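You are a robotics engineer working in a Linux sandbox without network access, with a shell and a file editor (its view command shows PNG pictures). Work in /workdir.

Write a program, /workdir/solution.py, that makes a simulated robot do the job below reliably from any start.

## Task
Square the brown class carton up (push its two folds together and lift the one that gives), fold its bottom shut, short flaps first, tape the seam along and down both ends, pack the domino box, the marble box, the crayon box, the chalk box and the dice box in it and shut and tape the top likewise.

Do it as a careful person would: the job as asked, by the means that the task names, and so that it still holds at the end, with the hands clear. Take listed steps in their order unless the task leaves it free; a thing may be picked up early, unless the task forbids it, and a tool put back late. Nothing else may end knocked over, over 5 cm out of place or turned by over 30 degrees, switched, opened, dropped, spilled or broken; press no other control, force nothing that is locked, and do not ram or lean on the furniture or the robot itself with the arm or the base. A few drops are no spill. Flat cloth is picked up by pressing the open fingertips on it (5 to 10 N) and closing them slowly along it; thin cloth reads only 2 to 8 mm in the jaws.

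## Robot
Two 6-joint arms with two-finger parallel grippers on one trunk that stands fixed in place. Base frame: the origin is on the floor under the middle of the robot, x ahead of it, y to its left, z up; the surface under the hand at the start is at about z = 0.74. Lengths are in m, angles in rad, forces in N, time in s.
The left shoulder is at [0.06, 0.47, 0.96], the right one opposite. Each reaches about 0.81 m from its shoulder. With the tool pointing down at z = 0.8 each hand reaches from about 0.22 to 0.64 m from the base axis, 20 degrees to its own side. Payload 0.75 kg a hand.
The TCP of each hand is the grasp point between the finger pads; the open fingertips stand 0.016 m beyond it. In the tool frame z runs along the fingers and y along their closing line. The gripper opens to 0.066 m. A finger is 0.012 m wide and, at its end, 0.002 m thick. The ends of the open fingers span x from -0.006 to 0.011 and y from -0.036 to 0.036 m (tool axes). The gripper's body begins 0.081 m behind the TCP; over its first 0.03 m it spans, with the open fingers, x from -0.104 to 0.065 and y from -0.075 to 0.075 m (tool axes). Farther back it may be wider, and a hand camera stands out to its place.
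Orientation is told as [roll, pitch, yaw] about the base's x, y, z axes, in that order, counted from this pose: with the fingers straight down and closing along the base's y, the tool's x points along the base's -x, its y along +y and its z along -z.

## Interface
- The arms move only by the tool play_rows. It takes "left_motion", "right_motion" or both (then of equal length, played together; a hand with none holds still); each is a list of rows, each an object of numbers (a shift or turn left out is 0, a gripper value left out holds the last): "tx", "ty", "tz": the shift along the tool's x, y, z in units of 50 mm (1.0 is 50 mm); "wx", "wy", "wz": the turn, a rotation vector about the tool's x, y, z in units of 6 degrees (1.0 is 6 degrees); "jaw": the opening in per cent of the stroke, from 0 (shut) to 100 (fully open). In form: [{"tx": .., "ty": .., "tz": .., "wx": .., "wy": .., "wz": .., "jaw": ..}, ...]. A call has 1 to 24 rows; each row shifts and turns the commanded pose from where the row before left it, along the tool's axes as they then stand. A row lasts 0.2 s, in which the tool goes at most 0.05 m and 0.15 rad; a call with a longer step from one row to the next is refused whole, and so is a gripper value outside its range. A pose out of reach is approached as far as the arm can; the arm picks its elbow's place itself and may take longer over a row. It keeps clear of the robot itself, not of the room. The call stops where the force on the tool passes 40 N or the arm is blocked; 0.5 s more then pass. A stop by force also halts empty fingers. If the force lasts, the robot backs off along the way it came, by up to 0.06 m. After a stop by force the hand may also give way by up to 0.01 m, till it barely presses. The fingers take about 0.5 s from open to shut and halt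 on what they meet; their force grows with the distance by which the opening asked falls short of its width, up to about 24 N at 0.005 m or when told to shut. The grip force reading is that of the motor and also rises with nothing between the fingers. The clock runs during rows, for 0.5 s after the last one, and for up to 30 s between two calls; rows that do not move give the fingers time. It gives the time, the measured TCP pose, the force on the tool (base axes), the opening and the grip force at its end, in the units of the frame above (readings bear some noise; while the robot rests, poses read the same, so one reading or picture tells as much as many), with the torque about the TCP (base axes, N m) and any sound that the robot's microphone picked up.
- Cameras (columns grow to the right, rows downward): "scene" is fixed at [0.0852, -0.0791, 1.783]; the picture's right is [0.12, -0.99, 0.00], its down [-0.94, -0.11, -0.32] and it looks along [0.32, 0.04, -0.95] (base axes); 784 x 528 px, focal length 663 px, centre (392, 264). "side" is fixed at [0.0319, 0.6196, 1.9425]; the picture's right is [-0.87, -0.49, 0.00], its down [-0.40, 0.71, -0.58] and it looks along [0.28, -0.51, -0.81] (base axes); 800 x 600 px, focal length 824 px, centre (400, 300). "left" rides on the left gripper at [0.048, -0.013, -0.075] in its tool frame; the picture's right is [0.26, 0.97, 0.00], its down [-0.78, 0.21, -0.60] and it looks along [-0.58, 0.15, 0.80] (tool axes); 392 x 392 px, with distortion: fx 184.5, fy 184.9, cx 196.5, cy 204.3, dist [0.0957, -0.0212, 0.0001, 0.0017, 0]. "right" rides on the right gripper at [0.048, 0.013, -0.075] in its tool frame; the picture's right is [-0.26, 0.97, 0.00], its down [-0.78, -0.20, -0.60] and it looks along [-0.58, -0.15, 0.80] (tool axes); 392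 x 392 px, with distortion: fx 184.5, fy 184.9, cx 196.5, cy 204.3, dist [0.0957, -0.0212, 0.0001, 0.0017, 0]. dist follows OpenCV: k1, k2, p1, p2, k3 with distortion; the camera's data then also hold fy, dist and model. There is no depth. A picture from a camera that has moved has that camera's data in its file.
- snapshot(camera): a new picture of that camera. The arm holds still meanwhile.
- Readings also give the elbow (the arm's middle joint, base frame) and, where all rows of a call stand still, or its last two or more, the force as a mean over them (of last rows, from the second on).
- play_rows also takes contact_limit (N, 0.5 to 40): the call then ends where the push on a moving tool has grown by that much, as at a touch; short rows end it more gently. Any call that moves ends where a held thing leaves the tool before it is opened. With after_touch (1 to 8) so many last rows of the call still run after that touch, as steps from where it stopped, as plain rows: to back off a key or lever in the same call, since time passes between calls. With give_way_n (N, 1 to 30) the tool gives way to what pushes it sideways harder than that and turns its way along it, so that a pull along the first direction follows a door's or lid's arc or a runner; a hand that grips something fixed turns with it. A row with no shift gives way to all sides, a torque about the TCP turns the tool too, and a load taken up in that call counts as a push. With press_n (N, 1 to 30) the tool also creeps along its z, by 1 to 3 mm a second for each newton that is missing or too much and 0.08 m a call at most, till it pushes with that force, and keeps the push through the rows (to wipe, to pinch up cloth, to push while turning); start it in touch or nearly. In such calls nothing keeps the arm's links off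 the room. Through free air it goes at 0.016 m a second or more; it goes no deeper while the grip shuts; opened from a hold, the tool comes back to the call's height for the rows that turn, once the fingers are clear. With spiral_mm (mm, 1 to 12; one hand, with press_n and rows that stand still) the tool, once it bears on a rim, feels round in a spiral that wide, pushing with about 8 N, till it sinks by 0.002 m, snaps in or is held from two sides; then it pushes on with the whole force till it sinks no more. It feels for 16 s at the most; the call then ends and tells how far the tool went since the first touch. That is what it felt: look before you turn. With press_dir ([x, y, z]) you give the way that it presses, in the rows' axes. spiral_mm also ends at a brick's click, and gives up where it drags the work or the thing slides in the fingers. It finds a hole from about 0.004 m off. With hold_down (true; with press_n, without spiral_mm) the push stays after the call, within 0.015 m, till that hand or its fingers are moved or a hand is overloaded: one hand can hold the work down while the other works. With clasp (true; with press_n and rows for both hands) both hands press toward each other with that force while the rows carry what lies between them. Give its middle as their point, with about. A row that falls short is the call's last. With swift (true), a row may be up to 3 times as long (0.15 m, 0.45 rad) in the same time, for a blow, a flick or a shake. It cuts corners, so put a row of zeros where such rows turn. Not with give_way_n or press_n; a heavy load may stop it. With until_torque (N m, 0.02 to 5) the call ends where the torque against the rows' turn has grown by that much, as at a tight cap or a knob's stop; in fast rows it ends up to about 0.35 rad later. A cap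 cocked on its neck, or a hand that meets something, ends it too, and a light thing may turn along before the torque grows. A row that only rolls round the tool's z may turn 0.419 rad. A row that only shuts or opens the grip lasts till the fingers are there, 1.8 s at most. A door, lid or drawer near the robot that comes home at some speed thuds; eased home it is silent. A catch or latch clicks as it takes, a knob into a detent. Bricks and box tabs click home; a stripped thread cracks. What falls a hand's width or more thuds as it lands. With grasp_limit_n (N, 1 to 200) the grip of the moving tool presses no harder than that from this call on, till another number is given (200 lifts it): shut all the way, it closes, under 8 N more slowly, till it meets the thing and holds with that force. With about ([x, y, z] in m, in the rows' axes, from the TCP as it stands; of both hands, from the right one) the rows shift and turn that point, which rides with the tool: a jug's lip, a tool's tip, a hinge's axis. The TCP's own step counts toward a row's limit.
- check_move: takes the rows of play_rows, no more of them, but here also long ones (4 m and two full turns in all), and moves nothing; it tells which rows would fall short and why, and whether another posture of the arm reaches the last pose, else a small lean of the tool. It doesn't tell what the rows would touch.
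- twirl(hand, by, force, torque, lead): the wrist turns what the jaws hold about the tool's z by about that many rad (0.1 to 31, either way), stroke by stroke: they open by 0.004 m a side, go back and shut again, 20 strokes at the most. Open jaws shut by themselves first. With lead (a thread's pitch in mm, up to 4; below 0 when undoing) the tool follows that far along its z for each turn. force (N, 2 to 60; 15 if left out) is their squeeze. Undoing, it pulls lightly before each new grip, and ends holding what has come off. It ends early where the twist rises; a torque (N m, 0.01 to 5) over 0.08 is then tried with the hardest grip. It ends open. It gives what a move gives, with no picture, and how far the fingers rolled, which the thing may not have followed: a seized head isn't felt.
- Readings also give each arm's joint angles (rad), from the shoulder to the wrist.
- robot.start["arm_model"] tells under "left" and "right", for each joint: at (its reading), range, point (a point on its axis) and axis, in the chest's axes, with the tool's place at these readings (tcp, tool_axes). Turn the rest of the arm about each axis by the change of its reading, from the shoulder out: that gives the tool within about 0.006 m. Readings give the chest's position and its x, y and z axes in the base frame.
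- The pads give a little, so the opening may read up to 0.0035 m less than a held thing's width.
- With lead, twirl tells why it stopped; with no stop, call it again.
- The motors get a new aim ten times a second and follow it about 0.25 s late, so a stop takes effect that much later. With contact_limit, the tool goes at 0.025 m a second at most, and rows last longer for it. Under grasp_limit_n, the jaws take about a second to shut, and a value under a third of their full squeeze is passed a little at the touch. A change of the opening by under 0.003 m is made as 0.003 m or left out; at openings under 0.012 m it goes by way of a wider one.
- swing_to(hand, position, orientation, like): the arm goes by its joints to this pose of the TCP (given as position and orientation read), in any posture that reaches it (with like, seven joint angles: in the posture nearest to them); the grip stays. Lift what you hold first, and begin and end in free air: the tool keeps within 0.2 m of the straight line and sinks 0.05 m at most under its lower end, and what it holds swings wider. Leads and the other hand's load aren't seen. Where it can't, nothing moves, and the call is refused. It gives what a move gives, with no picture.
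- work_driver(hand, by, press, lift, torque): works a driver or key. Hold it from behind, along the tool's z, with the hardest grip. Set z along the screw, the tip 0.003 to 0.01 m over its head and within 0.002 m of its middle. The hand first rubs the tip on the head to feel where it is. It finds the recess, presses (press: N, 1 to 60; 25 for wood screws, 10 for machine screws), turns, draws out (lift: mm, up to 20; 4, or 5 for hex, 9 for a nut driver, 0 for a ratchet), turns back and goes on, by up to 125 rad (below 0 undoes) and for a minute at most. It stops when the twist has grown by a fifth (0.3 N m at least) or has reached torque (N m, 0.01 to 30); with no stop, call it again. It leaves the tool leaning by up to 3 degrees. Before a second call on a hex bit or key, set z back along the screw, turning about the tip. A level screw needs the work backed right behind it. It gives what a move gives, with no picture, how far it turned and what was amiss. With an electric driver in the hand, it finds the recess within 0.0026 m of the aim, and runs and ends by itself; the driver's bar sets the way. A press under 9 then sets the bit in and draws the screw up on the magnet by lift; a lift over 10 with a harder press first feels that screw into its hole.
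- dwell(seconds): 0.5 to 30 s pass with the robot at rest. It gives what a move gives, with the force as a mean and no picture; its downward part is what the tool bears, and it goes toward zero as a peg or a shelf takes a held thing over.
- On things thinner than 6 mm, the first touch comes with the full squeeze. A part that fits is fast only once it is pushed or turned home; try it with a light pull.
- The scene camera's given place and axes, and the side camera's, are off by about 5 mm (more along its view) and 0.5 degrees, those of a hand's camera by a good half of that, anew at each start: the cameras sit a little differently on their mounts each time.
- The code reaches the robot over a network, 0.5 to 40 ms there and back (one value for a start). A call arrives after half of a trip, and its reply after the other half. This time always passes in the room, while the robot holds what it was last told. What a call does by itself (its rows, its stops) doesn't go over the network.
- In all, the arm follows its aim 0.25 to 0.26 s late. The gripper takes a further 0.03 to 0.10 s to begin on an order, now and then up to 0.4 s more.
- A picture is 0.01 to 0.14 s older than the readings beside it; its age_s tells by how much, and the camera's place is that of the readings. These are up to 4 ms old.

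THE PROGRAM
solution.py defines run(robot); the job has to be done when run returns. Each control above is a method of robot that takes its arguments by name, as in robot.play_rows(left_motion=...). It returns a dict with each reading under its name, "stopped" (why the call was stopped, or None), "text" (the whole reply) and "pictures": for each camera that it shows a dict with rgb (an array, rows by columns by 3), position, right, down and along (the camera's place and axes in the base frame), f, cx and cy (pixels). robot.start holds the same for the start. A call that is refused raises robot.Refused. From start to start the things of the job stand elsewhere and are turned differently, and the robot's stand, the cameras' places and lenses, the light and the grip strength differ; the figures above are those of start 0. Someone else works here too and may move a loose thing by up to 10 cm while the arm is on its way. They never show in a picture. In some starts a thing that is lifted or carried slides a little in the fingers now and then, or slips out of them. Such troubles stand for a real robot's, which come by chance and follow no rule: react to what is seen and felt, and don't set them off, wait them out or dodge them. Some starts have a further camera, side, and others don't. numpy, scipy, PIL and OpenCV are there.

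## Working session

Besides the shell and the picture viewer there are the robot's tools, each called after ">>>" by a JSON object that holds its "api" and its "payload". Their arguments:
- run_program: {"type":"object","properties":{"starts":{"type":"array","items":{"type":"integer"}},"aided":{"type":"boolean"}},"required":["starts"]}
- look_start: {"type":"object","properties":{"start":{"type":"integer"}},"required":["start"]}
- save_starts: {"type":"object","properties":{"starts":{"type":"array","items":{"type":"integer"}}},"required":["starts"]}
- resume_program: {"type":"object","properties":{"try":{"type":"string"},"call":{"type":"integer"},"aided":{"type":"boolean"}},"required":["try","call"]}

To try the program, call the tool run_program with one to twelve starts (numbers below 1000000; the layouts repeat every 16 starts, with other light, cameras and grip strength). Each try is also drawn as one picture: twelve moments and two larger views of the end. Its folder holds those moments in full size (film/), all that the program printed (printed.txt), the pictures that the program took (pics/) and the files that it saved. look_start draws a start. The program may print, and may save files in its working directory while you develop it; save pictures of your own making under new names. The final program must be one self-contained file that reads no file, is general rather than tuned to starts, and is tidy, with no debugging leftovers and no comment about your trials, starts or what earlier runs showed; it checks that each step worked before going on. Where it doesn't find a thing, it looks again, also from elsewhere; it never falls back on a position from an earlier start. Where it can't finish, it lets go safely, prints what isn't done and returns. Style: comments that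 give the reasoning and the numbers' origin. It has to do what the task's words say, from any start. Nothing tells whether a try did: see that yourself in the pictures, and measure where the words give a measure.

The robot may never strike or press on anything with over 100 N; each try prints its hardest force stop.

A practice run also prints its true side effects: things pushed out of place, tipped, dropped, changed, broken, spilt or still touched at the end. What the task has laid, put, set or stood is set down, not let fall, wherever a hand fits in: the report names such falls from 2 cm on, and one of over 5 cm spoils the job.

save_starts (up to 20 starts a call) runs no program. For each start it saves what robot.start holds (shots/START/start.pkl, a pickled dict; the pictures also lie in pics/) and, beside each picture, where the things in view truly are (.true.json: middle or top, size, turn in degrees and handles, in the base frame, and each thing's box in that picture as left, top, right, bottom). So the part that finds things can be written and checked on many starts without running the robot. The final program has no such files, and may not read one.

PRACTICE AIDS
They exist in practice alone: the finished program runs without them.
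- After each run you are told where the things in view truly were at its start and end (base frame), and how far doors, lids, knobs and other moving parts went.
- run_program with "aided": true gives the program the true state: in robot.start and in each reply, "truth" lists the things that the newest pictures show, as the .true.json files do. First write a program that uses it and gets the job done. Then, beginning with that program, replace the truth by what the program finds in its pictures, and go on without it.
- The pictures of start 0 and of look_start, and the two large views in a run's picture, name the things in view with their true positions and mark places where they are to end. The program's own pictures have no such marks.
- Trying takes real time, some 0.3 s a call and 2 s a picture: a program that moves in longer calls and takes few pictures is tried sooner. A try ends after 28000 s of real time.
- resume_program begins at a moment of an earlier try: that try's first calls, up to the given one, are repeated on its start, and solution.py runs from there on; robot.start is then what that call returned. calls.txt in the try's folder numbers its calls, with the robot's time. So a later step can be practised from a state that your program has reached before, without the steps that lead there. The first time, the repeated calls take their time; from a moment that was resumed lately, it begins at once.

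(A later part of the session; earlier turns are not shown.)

View /workdir/v/m.png

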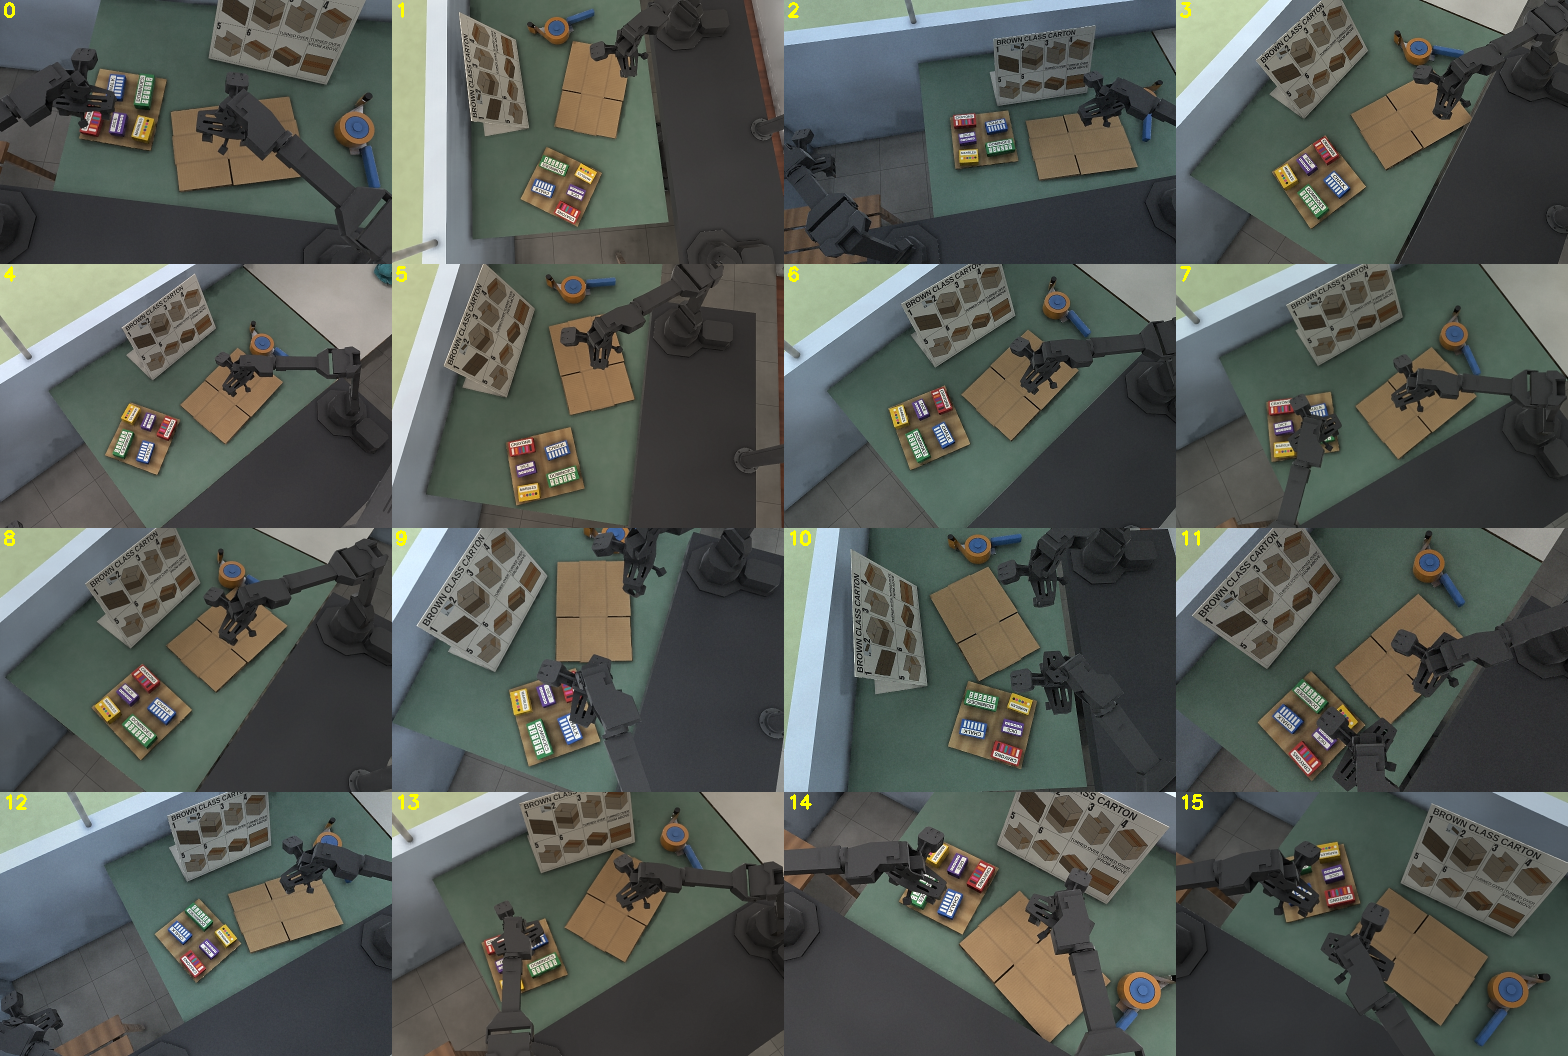

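```bash
cd /workdir; ls; ls dev; ls runs | tail -20; cat dev/kin.py; cat dev/bot.py
```

```text
dev
pics
runs
shots
solution.py
start0
v
__pycache__
bot.py
cam.py
dry.py
gun.py
kin.py
mont.py
pk.py
st.py
t1.py
vs.py
026_start0
027_start0
028_start0
029_start0
030_start0
031_start0
032_start0
033_start0
034_start0
035_start0
036_start0
037_start0
038_start0
039_start0
040_start0
041_start0
042_start0
043_start0
044_start0
045_start0
import numpy as np
from scipy.spatial.transform import Rotation as Rot
R0=np.diag([-1.,1,-1])
X,Y,Z=np.eye(3)
SH={'left':np.array([0.06,0.47,0.96]),'right':np.array([0.06,-0.47,0.96])}
SG={'left':-1.,'right':1.}
LO=np.array([-3.054,-1.815,0.035,-3.054,-1.8326,-3.054]); HI=np.array([3.054,1.2217,3.1067,3.054,2.199,3.054])
UP=np.hypot(0.06,0.3); OFF=np.arctan2(0.06,0.3); FORE=0.3; HAND=0.2
def unit(v):
    v=np.asarray(v,float); return v/np.linalg.norm(v)
def rot(axis,a): return Rot.from_rotvec(unit(axis)*a).as_matrix()
def Rx(a): c,s=np.cos(a),np.sin(a); return np.array([[1,0,0],[0,c,-s],[0,s,c]])
def Ry(a): c,s=np.cos(a),np.sin(a); return np.array([[c,0,s],[0,1,0],[-s,0,c]])
def Rz(a): c,s=np.cos(a),np.sin(a); return np.array([[c,-s,0],[s,c,0],[0,0,1]])
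T0=np.array([[0,0,1.],[0,1,0],[-1,0,0]])
def fk(h,q,full=False):
    s=SG[h]; A=Rz(s*q[0])@Ry(q[1]); e=SH[h]+A@np.array([0.06,0,0.3])
    B=A@Ry(q[2]-np.pi/2); w=e+B[:,0]*FORE
    C=B@Rx(s*q[3]); D=C@Ry(q[4]); R=D@Rx(s*q[5])@T0
    p=w+R[:,2]*HAND
    if full: return p,R,e,w,[(SH[h],s*Z),(SH[h],A[:,1]),(e,A[:,1]),(w,s*B[:,0]),(w,C[:,1]),(w,s*R[:,2])]
    return p,R
def jac(h,q):
    p,R,e,w,ax=fk(h,q,True)
    return np.array([np.r_[np.cross(a,p-o),a] for o,a in ax]).T
def wrap(a): return (a+np.pi)%(2*np.pi)-np.pi
def ik_all(h,p,R):
    s=SG[h]; d=p-R[:,2]*HAND-SH[h]; r=np.hypot(d[0],d[1]); L=np.linalg.norm(d)
    if L>UP+FORE-1e-4 or L<0.05: return []
    yaw=np.arctan2(d[1],d[0]); a=np.arccos((UP**2+L*L-FORE**2)/(2*UP*L)); g=np.arccos((UP**2+FORE**2-L*L)/(2*UP*FORE))
    q1=np.arctan2(r,d[2])-a-OFF; q2=np.pi-g+OFF
    B=Rz(yaw)@Ry(q1+q2-np.pi/2); M=B.T@R@T0.T
    out=[]
    for k in (1,-1):
        b=k*np.arccos(np.clip(M[0,0],-1,1))
        if abs(b)<1e-6: f=0; t=np.arctan2(M[2,1],M[1,1])
        else: f=np.arctan2(k*M[1,0],-k*M[2,0]); t=np.arctan2(k*M[0,1],k*M[0,2])
        out.append(np.array([s*yaw,q1,q2,s*f,b,s*t]))
    return out
def margin(q): return min((q-LO).min(),(HI-q).min())
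def ik(h,p,R,near=None):
    S=[q for q in ik_all(h,p,R) if margin(q)>0]
    if not S: return None
    if near is None: return min(S,key=lambda q:abs(q[3]))
    return min(S,key=lambda q:np.abs(q-near).sum())
def frame(z,y=None,x=None):
    z=unit(z)
    if y is not None:
        y=unit(y-z*(z@y)); return np.c_[np.cross(y,z),y,z]
    x=unit(x-z*(z@x)); return np.c_[x,np.cross(z,x),z]
import numpy as np, json, pickle, cv2, os
from kin import *
np.set_printoptions(precision=3,suppress=True,linewidth=170)
H=('left','right')
class Bot:
    def __init__(s,robot):
        s.robot=robot; s.r=robot.start; s.n=0; s.cmd={}; s.truth=robot.start.get('truth'); s.all={}
        for h in H: s.cmd[h]=s.pose(h)
    def pose(s,h): return np.array(s.r[h+'_position']), Rot.from_euler('xyz',s.r[h+'_orientation']).as_matrix()@R0
    def p(s,h): return np.array(s.r[h+'_position'])
    def q(s,h): return np.array(s.r[h+'_joint angles'])[[0,1,3,4,5,6]]
    def F(s,h): return np.array(s.r.get(h+'_mean force',s.r[h+'_contact_force']))
    def call(s,name,**k):
        r=getattr(s.robot,name)(**k); s.n+=1
        if 'truth' in r: s.truth=r['truth']; s.all.update({t['name']:t for t in s.truth})
        if 'time_s' in r: s.r=r
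        for l in r['text'].split('\n'):
            if not l.startswith(('left_','right_','chest','time_s','taken','left joints allow','right joints allow','stops so far')): print('   !!',s.n,l[:260])
        s.save()
        return r
    def save(s):
        os.makedirs('state',exist_ok=True)
        pickle.dump(dict(cmd=s.cmd,n=s.n,r={k:v for k,v in s.r.items() if k!='pictures'},extra=getattr(s,'extra',None),all=s.all),open(f'state/{s.n}.pkl','wb'))
    def load(s,t,n):
        d=pickle.load(open(f'/workdir/runs/{t}/state/{n}.pkl','rb')); s.cmd=d['cmd']; s.n=n; s.extra=d['extra']; s.all=d.get('all',{})
        if 'time_s' not in s.r: s.r=d['r']
    def snap(s,*cams):
        out=[s.call('snapshot',camera=c)['pictures'][c] for c in cams]
        return out[0] if len(out)==1 else out
    def thing(s,name):
        for t in s.truth or []:
            if t['name'].replace('brown class ','').replace('carton ','')==name: return t
    def angles(s):
        return ' '.join('%s=%g'%(''.join(w[0] for w in t['name'].split()[3:]),t['now']) for t in sorted(s.truth or [],key=lambda t:t['name']) if 'now' in t)
    def play(s,paths,jaw=None,**k):
        "paths: {hand:[(p,R),...]} one pose a row"
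        n=max(len(v) for v in paths.values()); r=None
        paths={h:P+[P[-1]]*(n-len(P)) for h,P in paths.items()}; new={h:[] for h in paths}; last=dict(s.cmd)
        for i in range(n):
            k_=max(len(s.line(last[h],P[i],0.048,0.14)) for h,P in paths.items())
            for h,P in paths.items(): new[h]+=s.line(last[h],P[i],n=k_); last[h]=P[i]
        paths=new; n=max(len(v) for v in paths.values())
        for h,P in paths.items():
            q=s.q(h)
            for i,(p,R) in enumerate(P):
                S=ik_all(h,p,R)
                assert S,('out of reach',h,i,p)
                q1=min(S,key=lambda x:np.abs(wrap(x-q)).sum()); q1=q+wrap(q1-q)
                assert margin(q1)>0,('limit',h,i,q1)
                q=q1
        for i0 in range(0,n,24):
            a={}; old=dict(s.cmd)
            for h,P in paths.items():
                P=P+[P[-1]]*(n-len(P)); rows=[]; p,R=s.cmd[h]
                for p1,R1 in P[i0:i0+24]:
                    t=R.T@(p1-p)/0.05; w=Rot.from_matrix(R.T@R1).as_rotvec()/np.radians(6)
                    rows.append(dict(zip(('tx','ty','tz','wx','wy','wz'),map(float,np.r_[t,w])))); p,R=p1,R1
                if jaw and h in jaw: rows[0]['jaw']=jaw[h]
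                a[h+'_motion']=rows; s.cmd[h]=(p,R)
            r=s.call('play_rows',**a,**k)
            for h in paths:
                if h+' hand out of reach' in r['text']: s.cmd[h]=s.pose(h); s.save()
            if r['stopped']:
                for h in (H if 'force on the tool' in r['stopped'] else paths): s.cmd[h]=s.pose(h)
                s.save()
                break
        return r
    def line(s,a,b,step=0.035,ang=0.12,n=None):
        w=Rot.from_matrix(a[1].T@b[1]).as_rotvec()
        n=n or int(max(1,np.ceil(np.linalg.norm(b[0]-a[0])/step),np.ceil(np.linalg.norm(w)/ang)))
        return [(a[0]+(b[0]-a[0])*i/n,a[1]@Rot.from_rotvec(w*i/n).as_matrix()) for i in range(1,n+1)]
    def go(s,h,p=None,R=None,jaw=None,step=0.035,ang=0.12,**k):
        a=s.cmd[h]; b=(a[0] if p is None else np.array(p,float),a[1] if R is None else R)
        return s.play({h:s.line(a,b,step,ang)},None if jaw is None else {h:jaw},**k)
    def by(s,h,d,**k): return s.go(h,s.cmd[h][0]+np.array(d),**k)
    def jgo(s,h,p,R,jaw=None,near=None,step=0.035,**k):
        q0=ik(h,*s.cmd[h],s.q(h)); q1=ik(h,np.array(p,float),R,q0 if near is None else near)
        assert q1 is not None,('no ik',p)
        for n in range(1,200):
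            P=[s.cmd[h]]+[fk(h,q0+(q1-q0)*i/n) for i in range(1,n+1)]
            if np.abs(q1-q0).max()/n<0.2 and all(np.linalg.norm(a[0]-b[0])<step and Rot.from_matrix(a[1].T@b[1]).magnitude()<0.13 for a,b in zip(P,P[1:])): break
        return s.play({h:P[1:]},None if jaw is None else {h:jaw},**k)
    def settle(s,h,p,R,n=2,tol=0.003):
        for i in range(n):
            pm,Rm=s.pose(h); e=np.array(p)-pm; dR=R@Rm.T
            if np.linalg.norm(e)<tol and Rot.from_matrix(dR).magnitude()<0.02: break
            s.go(h,s.cmd[h][0]+e,dR@s.cmd[h][1])
    def sync(s,h): s.cmd[h]=s.pose(h)
    def jaw(s,h,v,**k): return s.play({h:[s.cmd[h]]},{h:v},**k)
    def show(s,h,tag=''):
        p,R=s.pose(h); c=s.cmd[h]
        print(f'#{s.n} t={s.r["time_s"]} {tag} {h[0]} p',p,'err',((p-c[0])*1000).round(1),np.degrees(Rot.from_matrix(R@c[1].T).as_rotvec()).round(1),'F',s.F(h),'T',s.r[h+'_torque'],'w',s.r[h+'_grip_width'],s.r[h+'_finger_force'])
    def rep(s,tag='',cam='side'):
        s.snap(cam); t=s.thing('back wall'); print(s.n,tag,s.angles(),t and t['centre'])
    def stand(s,cams=('scene','side')):
        "standing carton from truth: middle, u (left->right wall), d (front->back), theta"
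        T={}
        if os.environ.get('DRY'):
            u=Rz(np.radians(-35))@X; return np.array([0.39,-0.15,0]),u,np.cross(Z,u),np.pi/2
        for c in cams:
            s.snap(c); T.update({t['name'].replace('brown class carton ',''):t for t in s.truth})
        W={}
        for w in ('front','back','left','right'):
            for e in ('bottom','top'):
                t=T.get(f'{w} {e} flap')
                if t: W[w]=np.array(t['pivot'])*[1,1,0]
        if 'left' in W and 'right' in W: m=(W['left']+W['right'])/2
        else: m=(W['front']+W['back'])/2
        u=W['right']-m if 'right' in W else m-W['left']; d=W['back']-m if 'back' in W else m-W['front']
        s.truth=list(T.values())
        print(s.n,'m',m[:2],'L,W',round(2*np.linalg.norm(u),4),round(2*np.linalg.norm(d),4),'yaw',np.degrees(np.arctan2(u[1],u[0])).round(1),s.angles())
        return m,unit(u),unit(d),np.arccos(unit(u)@unit(d))
    def both(s,l,r,step=0.02,ang=0.1,**k):
        n=max(len(s.line(s.cmd['left'],l,step,ang)),len(s.line(s.cmd['right'],r,step,ang)))
        return s.play({'left':s.line(s.cmd['left'],l,n=n),'right':s.line(s.cmd['right'],r,n=n)},**k)
```

```bash
cd /workdir; cat dev/st.py; cat dev/gun.py; cat dev/dry.py; cat dev/cam.py; cat dev/pk.py; cat solution.py
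```

```text
from bot import *
from gun import *
D=np.radians
def az(a): return np.array([np.cos(D(a)),np.sin(D(a)),0])
def park(b,h): b.jgo(h,[0.25,-SG[h]*0.5,1.1],R0)
def arc(b,fs,a0,a1,d=6,**k): return b.play({h:[f(a) for a in np.linspace(a0,a1,int(abs(a1-a0)/d)+2)] for h,f in fs.items()},**k)
def prefold(b,hg,out,side,a1=52,h='right'):
    def fp(a,r=0.066):
        e=Z*np.cos(D(a))-out*np.sin(D(a)); return hg+side*0.018+e*r,frame(-e,x=side)
    b.jgo(h,*fp(0,0.13),jaw=100); b.go(h,*fp(0)); b.jaw(h,0); arc(b,{h:fp},0,a1); b.rep('held'); b.show(h)
    b.jaw(h,70); b.go(h,*fp(a1-18,0.12)); b.rep('free')
def pusher(hg,out,lean,flip=1,r=0.058,tilt=0):
    z=-Z*np.cos(D(lean))-out*np.sin(D(lean)); R=frame(z,x=out*flip)
    def f(a):
        e=Z*np.cos(D(a))-out*np.sin(D(a)); nn=out*np.cos(D(a))+Z*np.sin(D(a))
        return hg+e*r+nn*0.007-z*0.016,R
    return f
def push2(hg,out,R,r=0.062,off=0.007):
    def f(a):
        e=Z*np.cos(D(a))-out*np.sin(D(a)); nn=out*np.cos(D(a))+Z*np.sin(D(a))
        return hg+e*r+nn*off-R[:,2]*0.016,R
    return f
def lean(a,l): return -Z*np.cos(D(l))-a*np.sin(D(l))
from kin import *
LEAN=np.radians(46)
RT=frame(-Z*np.cos(LEAN)+X*np.sin(LEAN),x=X)   # tool in gun frame (u,v,n)
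PT=np.array([0.038-0.235,0.034,-0.010])           # TCP from the roller's middle
def tool(roller,G): return roller+G@PT, G@RT
def upright(t,psi):
    psi=np.radians(psi); u=-np.cos(psi)*t-np.sin(psi)*Z; n=np.cross(Z,t); return np.c_[u,np.cross(n,u),n]
def pick(b,h='right',g=None):
    g=g or b.all['blue tape gun']
    hp=np.array(g['handles'][0]); a=np.radians(g['yaw']); G=Rz(a); ro=hp+G@np.array([0.235,-0.034,0])
    p,R=tool(ro,G)
    b.jgo(h,p+Z*0.12,R,jaw=70); b.go(h,p+Z*0.04); b.settle(h,p+Z*0.04,R); b.by(h,-Z*0.041,step=0.015); b.jaw(h,0); b.show(h)
    b.by(h,Z*0.2,step=0.02)
    return ro,G
def roller(b,h='right'):
    p,R=b.pose(h); G=R@RT.T; return p-G@PT,G
G0={'handles':[[0.363,-0.592,0.769]],'yaw':10.0}
def gunlog(b,m,t,top,tag=''):
    "read roller and, from the truth, the true one"
    nl=np.cross(Z,t); A=np.array([t,nl,Z]); o=m+Z*top
    for c in ('side','scene'):
        b.snap(c); g=b.thing('blue tape gun')
        if g and g.get('handles'): break
    r,G=roller(b); s=f"{b.n} {tag} read {(A@(r-o)*1000).round()} F {(A@b.F('right')).round(1)} w {b.r['right_grip_width']}"
    if g and g.get('handles'):
        hp=A@(np.array(g['handles'][0])-o); e=A@(np.array(g['centre'])-o)-hp
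        psi=np.arctan2(-e[2],-e[0])+np.arctan2(0.017,0.0934); sw=np.arcsin(e[1]/0.095)
        uu=np.array([-np.cos(psi)*np.cos(sw),np.sin(sw),-np.sin(psi)*np.cos(sw)]); vv=np.array([-np.sin(psi),0,np.cos(psi)])
        s+=f" true {((hp+0.235*uu-0.034*vv)*1000).round()} psi {np.degrees(psi):.0f} swivel {np.degrees(sw):.0f}"
    print(s)
# dry run of solution.py with perfect tracking: catches reach and limit errors
import sys,os,pickle,runpy,tempfile; sys.path.insert(0,'/workdir/dev')
from kin import *
import json,glob
class Fake:
    class Refused(Exception): pass
    def __init__(s,run=None,n=None,start=0):
        s.start=pickle.load(open(f'/workdir/shots/{start}/start.pkl','rb')); s.r=dict(s.start); s.truth={}
        fs=glob.glob(f'/workdir/shots/{start}/pics/*.true.json')
        for f in fs: s.truth.update({t['name']:t for t in json.load(open(f))['things']})
        s.truth.setdefault('blue tape gun',{'name': 'blue tape gun', 'centre': [0.452, -0.559, 0.769], 'yaw': 10.0, 'tilt': 0, 'handles': [[0.363, -0.592, 0.769]]})
        s.cmd={h:(np.array(s.r[h+'_position']),Rot.from_euler('xyz',s.r[h+'_orientation']).as_matrix()@R0) for h in SH}
        if run:
            d=pickle.load(open(f'/workdir/runs/{run}/state/{n}.pkl','rb')); s.r.update(d['r']); s.cmd=dict(d['cmd']); s.start=dict(s.r); s.truth.update(d.get('all',{}))
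        s.start['truth']=list(s.truth.values())
    def out(s): return dict(s.r,text='',stopped=None,truth=list(s.truth.values()),pictures={k:s.r.get('pictures',{}).get(k) for k in ('scene','side','left','right')})
    def play_rows(s,**k):
        for h in SH:
            for r in k.get(h+'_motion') or []:
                p,R=s.cmd[h]; p=p+R@np.array([r.get(x,0) for x in ('tx','ty','tz')])*0.05; R=R@Rot.from_rotvec(np.radians(6)*np.array([r.get(x,0) for x in ('wx','wy','wz')])).as_matrix(); s.cmd[h]=p,R
                q0=np.array(s.r[h+'_joint angles'])[[0,1,3,4,5,6]]; q=min(ik_all(h,p,R),key=lambda x:np.abs(wrap(x-q0)).sum()); q=q0+wrap(q-q0)
                if np.abs(q-q0).max()>0.5: print('JUMP',h,q0,q)
                s.r[h+'_joint angles']=list(np.insert(q,2,0)); s.r[h+'_position']=list(p); s.r[h+'_orientation']=list(Rot.from_matrix(R@R0).as_euler('xyz'))
        return s.out()
    def __getattr__(s,n): return lambda **k:s.out()
if __name__=='__main__':
    import re,io,contextlib
    src=open('/workdir/solution.py').read(); m=re.search(r"b\.load\('(\w+)',(\d+)\)",src)
    os.environ['DRY']='1'; os.chdir(tempfile.mkdtemp()); buf=io.StringIO()
    with contextlib.redirect_stdout(buf): runpy.run_path('/workdir/solution.py')['run'](Fake(*(m.groups() if m else ())))
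    print([l for l in buf.getvalue().split('\n') if 'JUMP' in l][:5],'dry ok')
import numpy as np, cv2, json
class Cam:
    def __init__(s,d):
        s.p=np.array(d['position'],float); A=np.array([d['right'],d['down'],d['along']],float); u,_,v=np.linalg.svd(A); s.R=u@v
        s.K=np.array([[d['f'],0,d['cx']],[0,d.get('fy',d['f']),d['cy']],[0,0,1.]]); s.D=np.array(d.get('dist',[0]*5),float); s.rgb=d.get('rgb')
    def px(s,P):
        P=np.asarray(P,float); c=(P.reshape(-1,3)-s.p)@s.R.T
        return cv2.projectPoints(c,np.zeros(3),np.zeros(3),s.K,s.D)[0].reshape(P.shape[:-1]+(2,))
    def ray(s,uv):
        uv=np.asarray(uv,float); n=cv2.undistortPoints(uv.reshape(-1,1,2),s.K,s.D).reshape(-1,2)
        return (np.c_[n,np.ones(len(n))]@s.R).reshape(uv.shape[:-1]+(3,))
    def at(s,uv,z):
        d=s.ray(uv); return s.p+d*((z-s.p[2])/d[...,2])[...,None]
def load(f):
    d=json.load(open(f[:-4]+'.json')); d['rgb']=cv2.imread(f)[:,:,::-1]; return Cam(d)
import sys,glob,cv2,numpy as np,os
# pk.py run cols size name[:x0,y0,x1,y1] ... : picks pictures (index from the end if negative: side-1) into v/m.png
run=sorted(glob.glob('/workdir/runs/'+sys.argv[1]+'*'))[-1]; cols=int(sys.argv[2]); S=int(sys.argv[3]); ims=[]
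import re
for a in sys.argv[4:]:
    nm,*c=a.split(':'); cam,i=re.match(r'([a-z]+)(-?\d+)',nm).groups()
    fs=[f for f in sorted(glob.glob(run+f'/pics/*_{cam}.png'),key=lambda f:int(os.path.basename(f).split('_')[0])) if not os.path.basename(f).startswith('000')]
    f=fs[int(i)]; im=cv2.imread(f)
    if c: x0,y0,x1,y1=map(int,c[0].split(',')); im=im[y0:y1,x0:x1]
    k=S/max(im.shape[:2]); im=cv2.resize(im,None,fx=k,fy=k,interpolation=cv2.INTER_CUBIC if k>1 else cv2.INTER_AREA)
    im=(255*(im/255.)**float(os.environ.get('GAM',0.8))).astype(np.uint8); cv2.putText(im,os.path.basename(f)[:-4],(3,14),0,0.5,(0,255,255),1); ims.append(im)
h=max(i.shape[0] for i in ims); w=max(i.shape[1] for i in ims)
out=np.zeros((h*((len(ims)+cols-1)//cols),w*cols,3),np.uint8)
for k,i in enumerate(ims): out[k//cols*h:k//cols*h+i.shape[0],k%cols*w:k%cols*w+i.shape[1]]=i
cv2.imwrite('/workdir/v/m.png',out)
import sys; sys.path.insert(0,'/workdir/dev')
from st import *
def run(robot):
    b=Bot(robot); b.load('044_start0',375); top=0.928
    m=np.array([0.39,-0.145,0]); u=az(-28.7); t=-u; h='right'; nl=np.cross(Z,t); n=-nl
    def sh(tag): gunlog(b,m,t,top,tag)
    P=lambda s,z,psi,l=0.002:tool(m+t*s+Z*(top+z)+nl*l,upright(t,psi))
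    for s,z,ps in ((0.152,0.018,50),(0.15,0.015,10),(0.14,0.005,0),(0.125,0.0,0),(0.125,-0.02,0),(0.125,-0.04,0),(0.125,-0.055,0)):
        b.go(h,*P(s,z,ps),step=0.005,ang=0.06); sh(z)
    b.snap('scene')
    for ps in (15,30,45,60,70):
        b.go(h,*P(0.125,-0.055,ps),step=0.005,ang=0.06); sh(ps)
    b.go(h,*P(0.16,-0.055,70),step=0.005); sh('off')
    b.go(h,*P(0.19,0.02,70),step=0.005); sh('off'); b.snap('scene')
```

View /workdir/start0/pics/000_side.png

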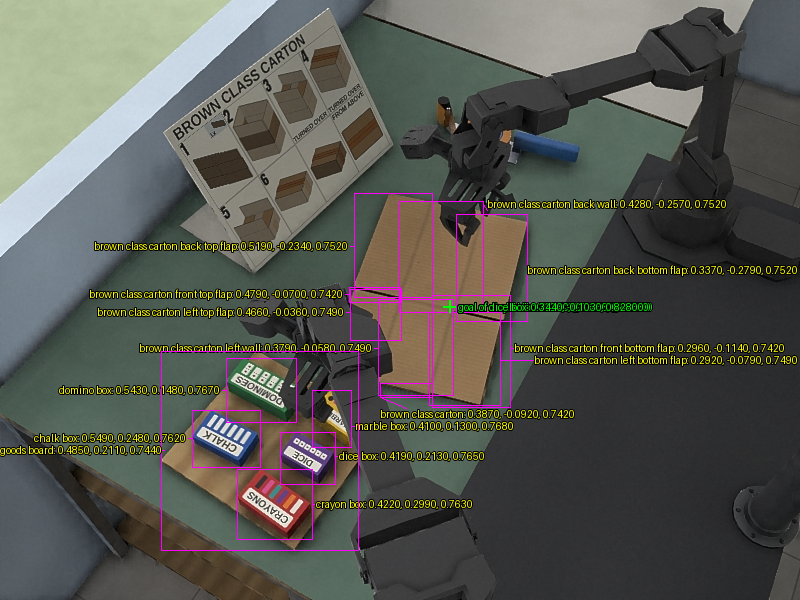

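```bash
cd /workdir; for r in 005 006 011 014; do echo "=== $r"; cat runs/${r}_start0/solution.py; done; ls runs/045_start0
```

```text
=== 005
import sys; sys.path.insert(0,'/workdir/dev')
from bot import *
def run(robot):
    b=Bot(robot)
    t=b.thing('inside'); yaw=np.radians(t['yaw']); u=np.array([np.cos(yaw),np.sin(yaw),0]); a=np.cross(Z,u)
    c=np.array(t['top'])+0.044*a; c[2]=0.74
    b.extra=dict(c=c,u=u,a=a)
    tl=np.radians(10); tr=np.radians(15)
    RL=frame(-Z*np.cos(tl)+u*np.sin(tl),x=-u); RR=frame(-Z*np.cos(tr)-u*np.sin(tr),x=u)
    pl=c-0.14*u-RL[:,2]*0.016; pr=c+0.31*u-RR[:,2]*0.016
    b.jgo('right',pr+Z*0.1,RR); b.jgo('left',pl+Z*0.1,RL)
    b.go('right',pr-Z*0.002); b.go('left',pl-Z*0.005)
    b.show('left'); b.show('right')
    for i in range(4):
        b.play({h:[(b.cmd[h][0]-SG[h]*u*0.005,b.cmd[h][1])] for h in H})
        b.show('left'); b.show('right')
    b.snap('side'); print(b.angles())
    for i in range(8):
        b.by('right',-u*0.004+Z*0.004)
        b.show('left'); b.show('right'); b.snap('side'); print(b.angles())
=== 006
import sys; sys.path.insert(0,'/workdir/dev')
from bot import *
def run(robot):
    b=Bot(robot); b.load('005_start0',25); c,u,a=[b.extra[k] for k in 'cua']
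    c=c+0.005*u
    RR=b.cmd['right'][1]
    def tip(th,r=0.16): return c+(0.12+r*np.cos(th))*u+r*np.sin(th)*Z+0.008*u
    def rep():
        b.show('left'); b.show('right'); b.snap('side'); print(b.angles())
    for th in (20,30,40):
        b.go('right',tip(np.radians(th))-0.016*RR[:,2]-0.015*u,step=0.01); rep()
    tl=np.radians(55); RL=frame(-Z*np.cos(tl)+u*np.sin(tl),x=-u)
    b.go('left',c-0.125*u+Z*0.012-RL[:,2]*0.016,RL); rep()
    for th in (55,70,85,95):
        b.go('right',tip(np.radians(th),0.15)-0.016*RR[:,2],step=0.01); rep()
=== 011
import sys; sys.path.insert(0,'/workdir/dev')
from bot import *
def run(robot):
    b=Bot(robot); b.load('009_start0',70); b.sync('left')
    b.by('left',Y*0.25+Z*0.03)
    f=np.array([0.329,-0.148,0.943]); u=unit([0.208,-0.978,0]); a=np.cross(Z,u); h='right'
    R=frame(a,y=-Z)
    b.go(h,[0.35,-0.35,1.1])
    
    b.jgo(h,f-0.085*a+Z*0.13,R); b.go(h,f-0.085*a); b.show(h); b.snap('right'); 
    b.go(h,f+0.02*a,step=0.02); b.snap('right'); b.rep()
    b.jaw(h,0); b.show(h); b.rep()
    b.by(h,Z*0.03,step=0.01); b.rep()
    p0=b.cmd[h][0]; p1=np.array([0.47,-0.17,0.99])
    for k in (1,2,3,4):
        t=k/4; Rk=rot(u,-t*np.pi/2)@R
        b.go(h,p0+(p1-p0)*t+Z*0.07*np.sin(t*np.pi),Rk,step=0.02,ang=0.08); b.rep(); b.show(h)
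    b.by(h,-Z*0.046,step=0.008); b.show(h); b.rep()
    b.jaw(h,100); b.rep()
    b.by(h,Z*0.12); b.rep('', 'scene')
=== 014
import sys; sys.path.insert(0,'/workdir/dev')
from bot import *
def run(robot):
    b=Bot(robot); b.load('013_start0',122); m,u,n,RL,RR=[b.extra[k] for k in ('m','u','n','RL','RR')]
    def poses(th):
        d=u*np.cos(th)+n*np.sin(th)
        return m-0.087*d-0.085*u+Z*0.985, m+0.087*d+0.08*u+Z*0.985
    b.call('dwell',seconds=30)
    for t in (120,100):
        pl,pr=poses(np.radians(t)); b.both((pl,RL),(pr,RR),step=0.01)
    b.jaw('right',100); b.rep()
    b.by('right',Z*0.08); b.by('left',Z*0.02); b.rep(); b.call('dwell',seconds=10); b.rep()
    b.by('left',-Z*0.02)
    m,u,d,th=b.stand(); n=np.cross(Z,u)
    b.extra=dict(m=m,u=u,d=d)
    # right short flap folded outward by a pinch
    hg=m+0.1215*u+Z*0.926; out=unit(np.cross(d,Z)); 
    def fp(a):
        e=Z*np.cos(a)-out*np.sin(a); return hg+e*0.06,frame(-e,x=-d)
    p,R=fp(0); b.jgo('right',p+Z*0.08,R); b.go('right',p); b.jaw('right',0)
    for a in (-20,-40):
        b.go('right',*fp(np.radians(a)),step=0.01); b.rep(a); b.show('right')
    b.jaw('right',100); b.rep(); b.by('right',-b.cmd['right'][1][:,2]*0.06); b.rep()
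calls.txt
film
film.png
pics
printed.txt
solution.py
state
```

```bash
cd /workdir; for r in 029 031 033 034 036 037 038; do echo "=== $r"; cat runs/${r}_start0/solution.py; done
```

```text
=== 029
import sys; sys.path.insert(0,'/workdir/dev')
from st import *
def run(robot):
    b=Bot(robot); b.load('014_start0',135); h='right'
    b.jaw('left',100); b.by('left',-b.cmd['left'][1][:,2]*0.09); park(b,'left')
    u=az(-88.1); m=np.array([0.378,-0.153,0]); n=np.cross(u,Z); p=m+n*0.087+Z*0.99; R=frame(-Z,x=u)
    b.jgo(h,p+Z*0.08,R); b.go(h,p); b.jaw(h,0); b.by(h,Z*0.015)
    u=az(-35); m=np.array([0.39,-0.15,0]); n=np.cross(u,Z); p=m+n*0.087+Z*0.99; R=frame(-Z,x=u)
    b.go(h,p+Z*0.015,R,step=0.01,ang=0.06); b.go(h,p-Z*0.003); b.jaw(h,100); b.by(h,Z*0.08); park(b,h)
    m,u,d,th=b.stand(); print([(t['name'][19:],t['pivot'][2]) for t in b.truth if 'pivot' in t])
    prefold(b,m-0.1215*u+Z*0.924,np.cross(Z,d),-d)
    b.by(h,Z*0.05); park(b,h); m,u,d,th=b.stand()
    prefold(b,m+0.1215*u+Z*0.924,np.cross(d,Z),-d)
    b.by(h,Z*0.05); park(b,h); m,u,d,th=b.stand()
=== 031
import sys; sys.path.insert(0,'/workdir/dev')
from st import *
def run(robot):
    b=Bot(robot); b.load('030_start0',187)
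    m=np.array([0.383,-0.131,0]); u=az(-36); d=np.cross(Z,u)
    f={'left':pusher(m-0.1215*u+Z*0.923,np.cross(Z,d),40),'right':pusher(m+0.1215*u+Z*0.923,np.cross(d,Z),5,-1)}
    def sh(t): b.rep(t); b.show('left'); b.show('right')
    for T in (1,2,4):
        b.both(f['left'](135),f['right'](135)); sh('in')
        for i in range(T): b.call('dwell',seconds=30)
        b.rep('held'); arc(b,f,135,55); b.rep('back'); b.call('dwell',seconds=10); b.rep(); arc(b,f,55,135)
=== 033
import sys; sys.path.insert(0,'/workdir/dev')
from st import *
def run(robot):
    b=Bot(robot); b.load('032_start0',223)
    m=np.array([0.382,-0.131,0]); u=az(-35.6); d=az(-35.6+87.8); n=np.cross(Z,u)
    def sh(t): b.rep(t); b.show('left'); b.show('right')
    R=frame(-Z-u*np.tan(D(22))+n*np.tan(D(15)),x=-n); yF=R[:,1]*np.sign(R[:,1]@-u)
    def span(z): return m-0.052*u-0.003*n+Z*z-yF*0.035-R[:,2]*0.016
    h='right'
    b.jgo(h,span(1.05),R,jaw=100); b.go(h,span(0.965)); b.settle(h,span(0.965),R); sh('above')
    for i in range(4): b.by(h,-Z*0.012); b.rep(i); 
    sh('span'); b.snap('scene','right')
    f={'left':push2(m+0.087*d-0.06*u+Z*0.927,n,frame(lean(unit(-u+0.4*n),32),x=-u))}
    h='left'; p,Rl=f[h](-15); b.jgo(h,p+Z*0.06,Rl,jaw=0); b.go(h,p); b.settle(h,p,Rl)
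    a0=-15
    for a in (15,30,50,70):
        arc(b,f,a0,a); sh(a); a0=a
    b.snap('scene')
=== 034
import sys; sys.path.insert(0,'/workdir/dev')
from st import *
def run(robot):
    b=Bot(robot); b.load('033_start0',237)
    m=np.array([0.382,-0.133,0]); u=az(-35.6); d=az(-35.6+87.8); n=np.cross(Z,u); top=0.927
    def sh(t): b.rep(t); b.show('left'); b.show('right')
    RS=b.cmd['right'][1]
    def fp(a,back=0,g=D(45)):
        e=Z*np.cos(D(a))-n*np.sin(D(a)); z=-e*np.cos(g)+u*np.sin(g)
        return m+0.087*d-0.095*u+Z*top+e*0.066-z*back,frame(z,x=-u)
    h='left'; b.jgo(h,*fp(0,0.07),jaw=100); b.go(h,*fp(0)); b.settle(h,*fp(0)); off=b.cmd[h][0]-fp(0)[0]; b.jaw(h,0); sh('pinch')
    arc(b,{h:lambda a:(fp(a)[0]+off,fp(a)[1])},0,55); sh('55')
    h='right'; b.by(h,-RS[:,2]*0.12); sh('out')
    tip=m+0.02*u+0.036*n
    b.go(h,tip+Z*1.02-RS[:,2]*0.016,jaw=0); b.go(h,tip+Z*0.965-RS[:,2]*0.016); sh('on M')
    b.jaw('left',60); b.go('left',*fp(50,0.07)); sh('left off')
    b.go(h,tip+Z*0.92-RS[:,2]*0.016,step=0.01); sh('flat')
    b.snap('scene')
    def fn(a):
        k=np.clip(1-a/85,0,1); R=rot(u,-D(25)*k)@frame(lean(-u,38),x=-u)
        yN=R[:,1]*np.sign(R[:,1]@-n); e=Z*np.cos(D(a))+n*np.sin(D(a)); nn=-n*np.cos(D(a))+Z*np.sin(D(a))
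        return m-0.087*d-0.06*u+Z*top+e*0.058+nn*0.004-yN*0.033-R[:,2]*0.016,R
    f={'left':fn}; print(fn(0)[1][:,2],n)
    h='left'; p,Rl=f[h](-15); b.by(h,Z*0.05); b.jgo(h,p+Z*0.05,Rl,jaw=100); b.go(h,p); b.settle(h,p,Rl)
    a0=-15
    for a in (20,50,75,97):
        arc(b,f,a0,a); sh(a); a0=a
    b.snap('scene')
=== 036
import sys; sys.path.insert(0,'/workdir/dev')
from st import *
def run(robot):
    b=Bot(robot); b.load('034_start0',246); top=0.927
    m=np.array([0.382,-0.133,0]); u=az(-35.6); d=az(-35.6+87.8); n=np.cross(Z,u)
    def sh(t): b.rep(t); b.show('left'); b.show('right')
    def fp(a,back=0,g=D(45)):
        e=Z*np.cos(D(a))-n*np.sin(D(a)); z=-e*np.cos(g)+u*np.sin(g)
        return m+0.087*d-0.095*u+Z*top+e*0.066-z*back,frame(z,x=-u)
    off=b.cmd['left'][0]-fp(55)[0]
    arc(b,{'left':lambda a:(fp(a)[0]+off,fp(a)[1])},55,62); sh('62')
    m2=m+n*((b.p('left')-fp(58)[0])@n); print(m2)
    h='right'; R=frame(-Z-u*np.tan(D(20)),x=-n); tip=m2+0.015*u+(0.087-0.054)*n-R[:,2]*0.016
    b.go(h,tip+Z*1.01,R,jaw=0); b.go(h,tip+Z*0.98); b.settle(h,tip+Z*0.98,R); b.by(h,-Z*0.035,step=0.01); sh('on M')
    b.jaw('left',60); sh('open'); b.by('left',-b.cmd['left'][1][:,2]*0.07+Z*0.01); sh('left off')
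    b.by(h,-Z*0.026,step=0.01); sh('flat')
    m,u,d,th=b.stand(); n=np.cross(Z,u)
    def fn(a):
        k=np.clip(1-a/85,0,1); R=rot(u,-D(25)*k)@frame(lean(-u,38),x=-u)
        yN=R[:,1]*np.sign(R[:,1]@-n); e=Z*np.cos(D(a))+n*np.sin(D(a)); nn=-n*np.cos(D(a))+Z*np.sin(D(a))
        return m-0.087*d-0.065*u+Z*top+e*0.056+nn*0.004-yN*0.033-R[:,2]*0.016,R
    f={'left':fn}
    h='left'; p,Rl=f[h](-15); b.by(h,Z*0.06); b.jgo(h,p+Z*0.05,Rl,jaw=100); b.go(h,p); b.settle(h,p,Rl)
    a0=-15
    for a in (20,50,75,100):
        arc(b,f,a0,a); sh(a); a0=a
    b.snap('scene')
=== 037
import sys; sys.path.insert(0,'/workdir/dev')
from st import *
def run(robot):
    b=Bot(robot); b.load('036_start0',262); top=0.927
    def sh(t): b.rep(t); b.show('left'); b.show('right')
    b.by('right',-Z*0.022,step=0.01); sh('press')
    m,u,d,th=b.stand(); n=np.cross(Z,u); b.extra=(m,u,d)
    def fn(a):
        k=np.clip(1-a/85,0,1); R=rot(u,-D(25)*k)@frame(lean(-u,38),x=-u)
        yN=R[:,1]*np.sign(R[:,1]@-n); e=Z*np.cos(D(a))+n*np.sin(D(a)); nn=-n*np.cos(D(a))+Z*np.sin(D(a))
        return m-0.087*d-0.055*u+Z*top+e*0.058+nn*0.004-yN*0.033-R[:,2]*0.016,R
    f={'left':fn}
    h='left'; p,Rl=f[h](-15); b.by(h,Z*0.06); b.jgo(h,p+Z*0.05,Rl,jaw=100); b.go(h,p); b.settle(h,p,Rl)
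    a0=-15
    for a in (20,50,75,100):
        arc(b,f,a0,a); sh(a); a0=a
    b.snap('scene')
=== 038
import sys; sys.path.insert(0,'/workdir/dev')
from st import *
def run(robot):
    b=Bot(robot); b.load('037_start0',279); top=0.925
    def sh(t): b.rep(t); b.show('left'); b.show('right')
    m,u,d,th=b.stand(); n=np.cross(Z,u)
    h='left'; R=frame(lean(-u,40),x=-u); p=m-0.075*u+Z*(top+0.003)-R[:,2]*0.016
    for i in range(4):
        e=p-b.p(h); dR=R@b.pose(h)[1].T
        b.go(h,b.cmd[h][0]+e*0.8,dR@b.cmd[h][1],step=0.01); b.rep(i); b.show(h)
    b.by('right',Z*0.1); sh('right off')
    m,u,d,th=b.stand(); b.extra=(m,u,d)
    pick(b); b.snap('scene','side','right')
```

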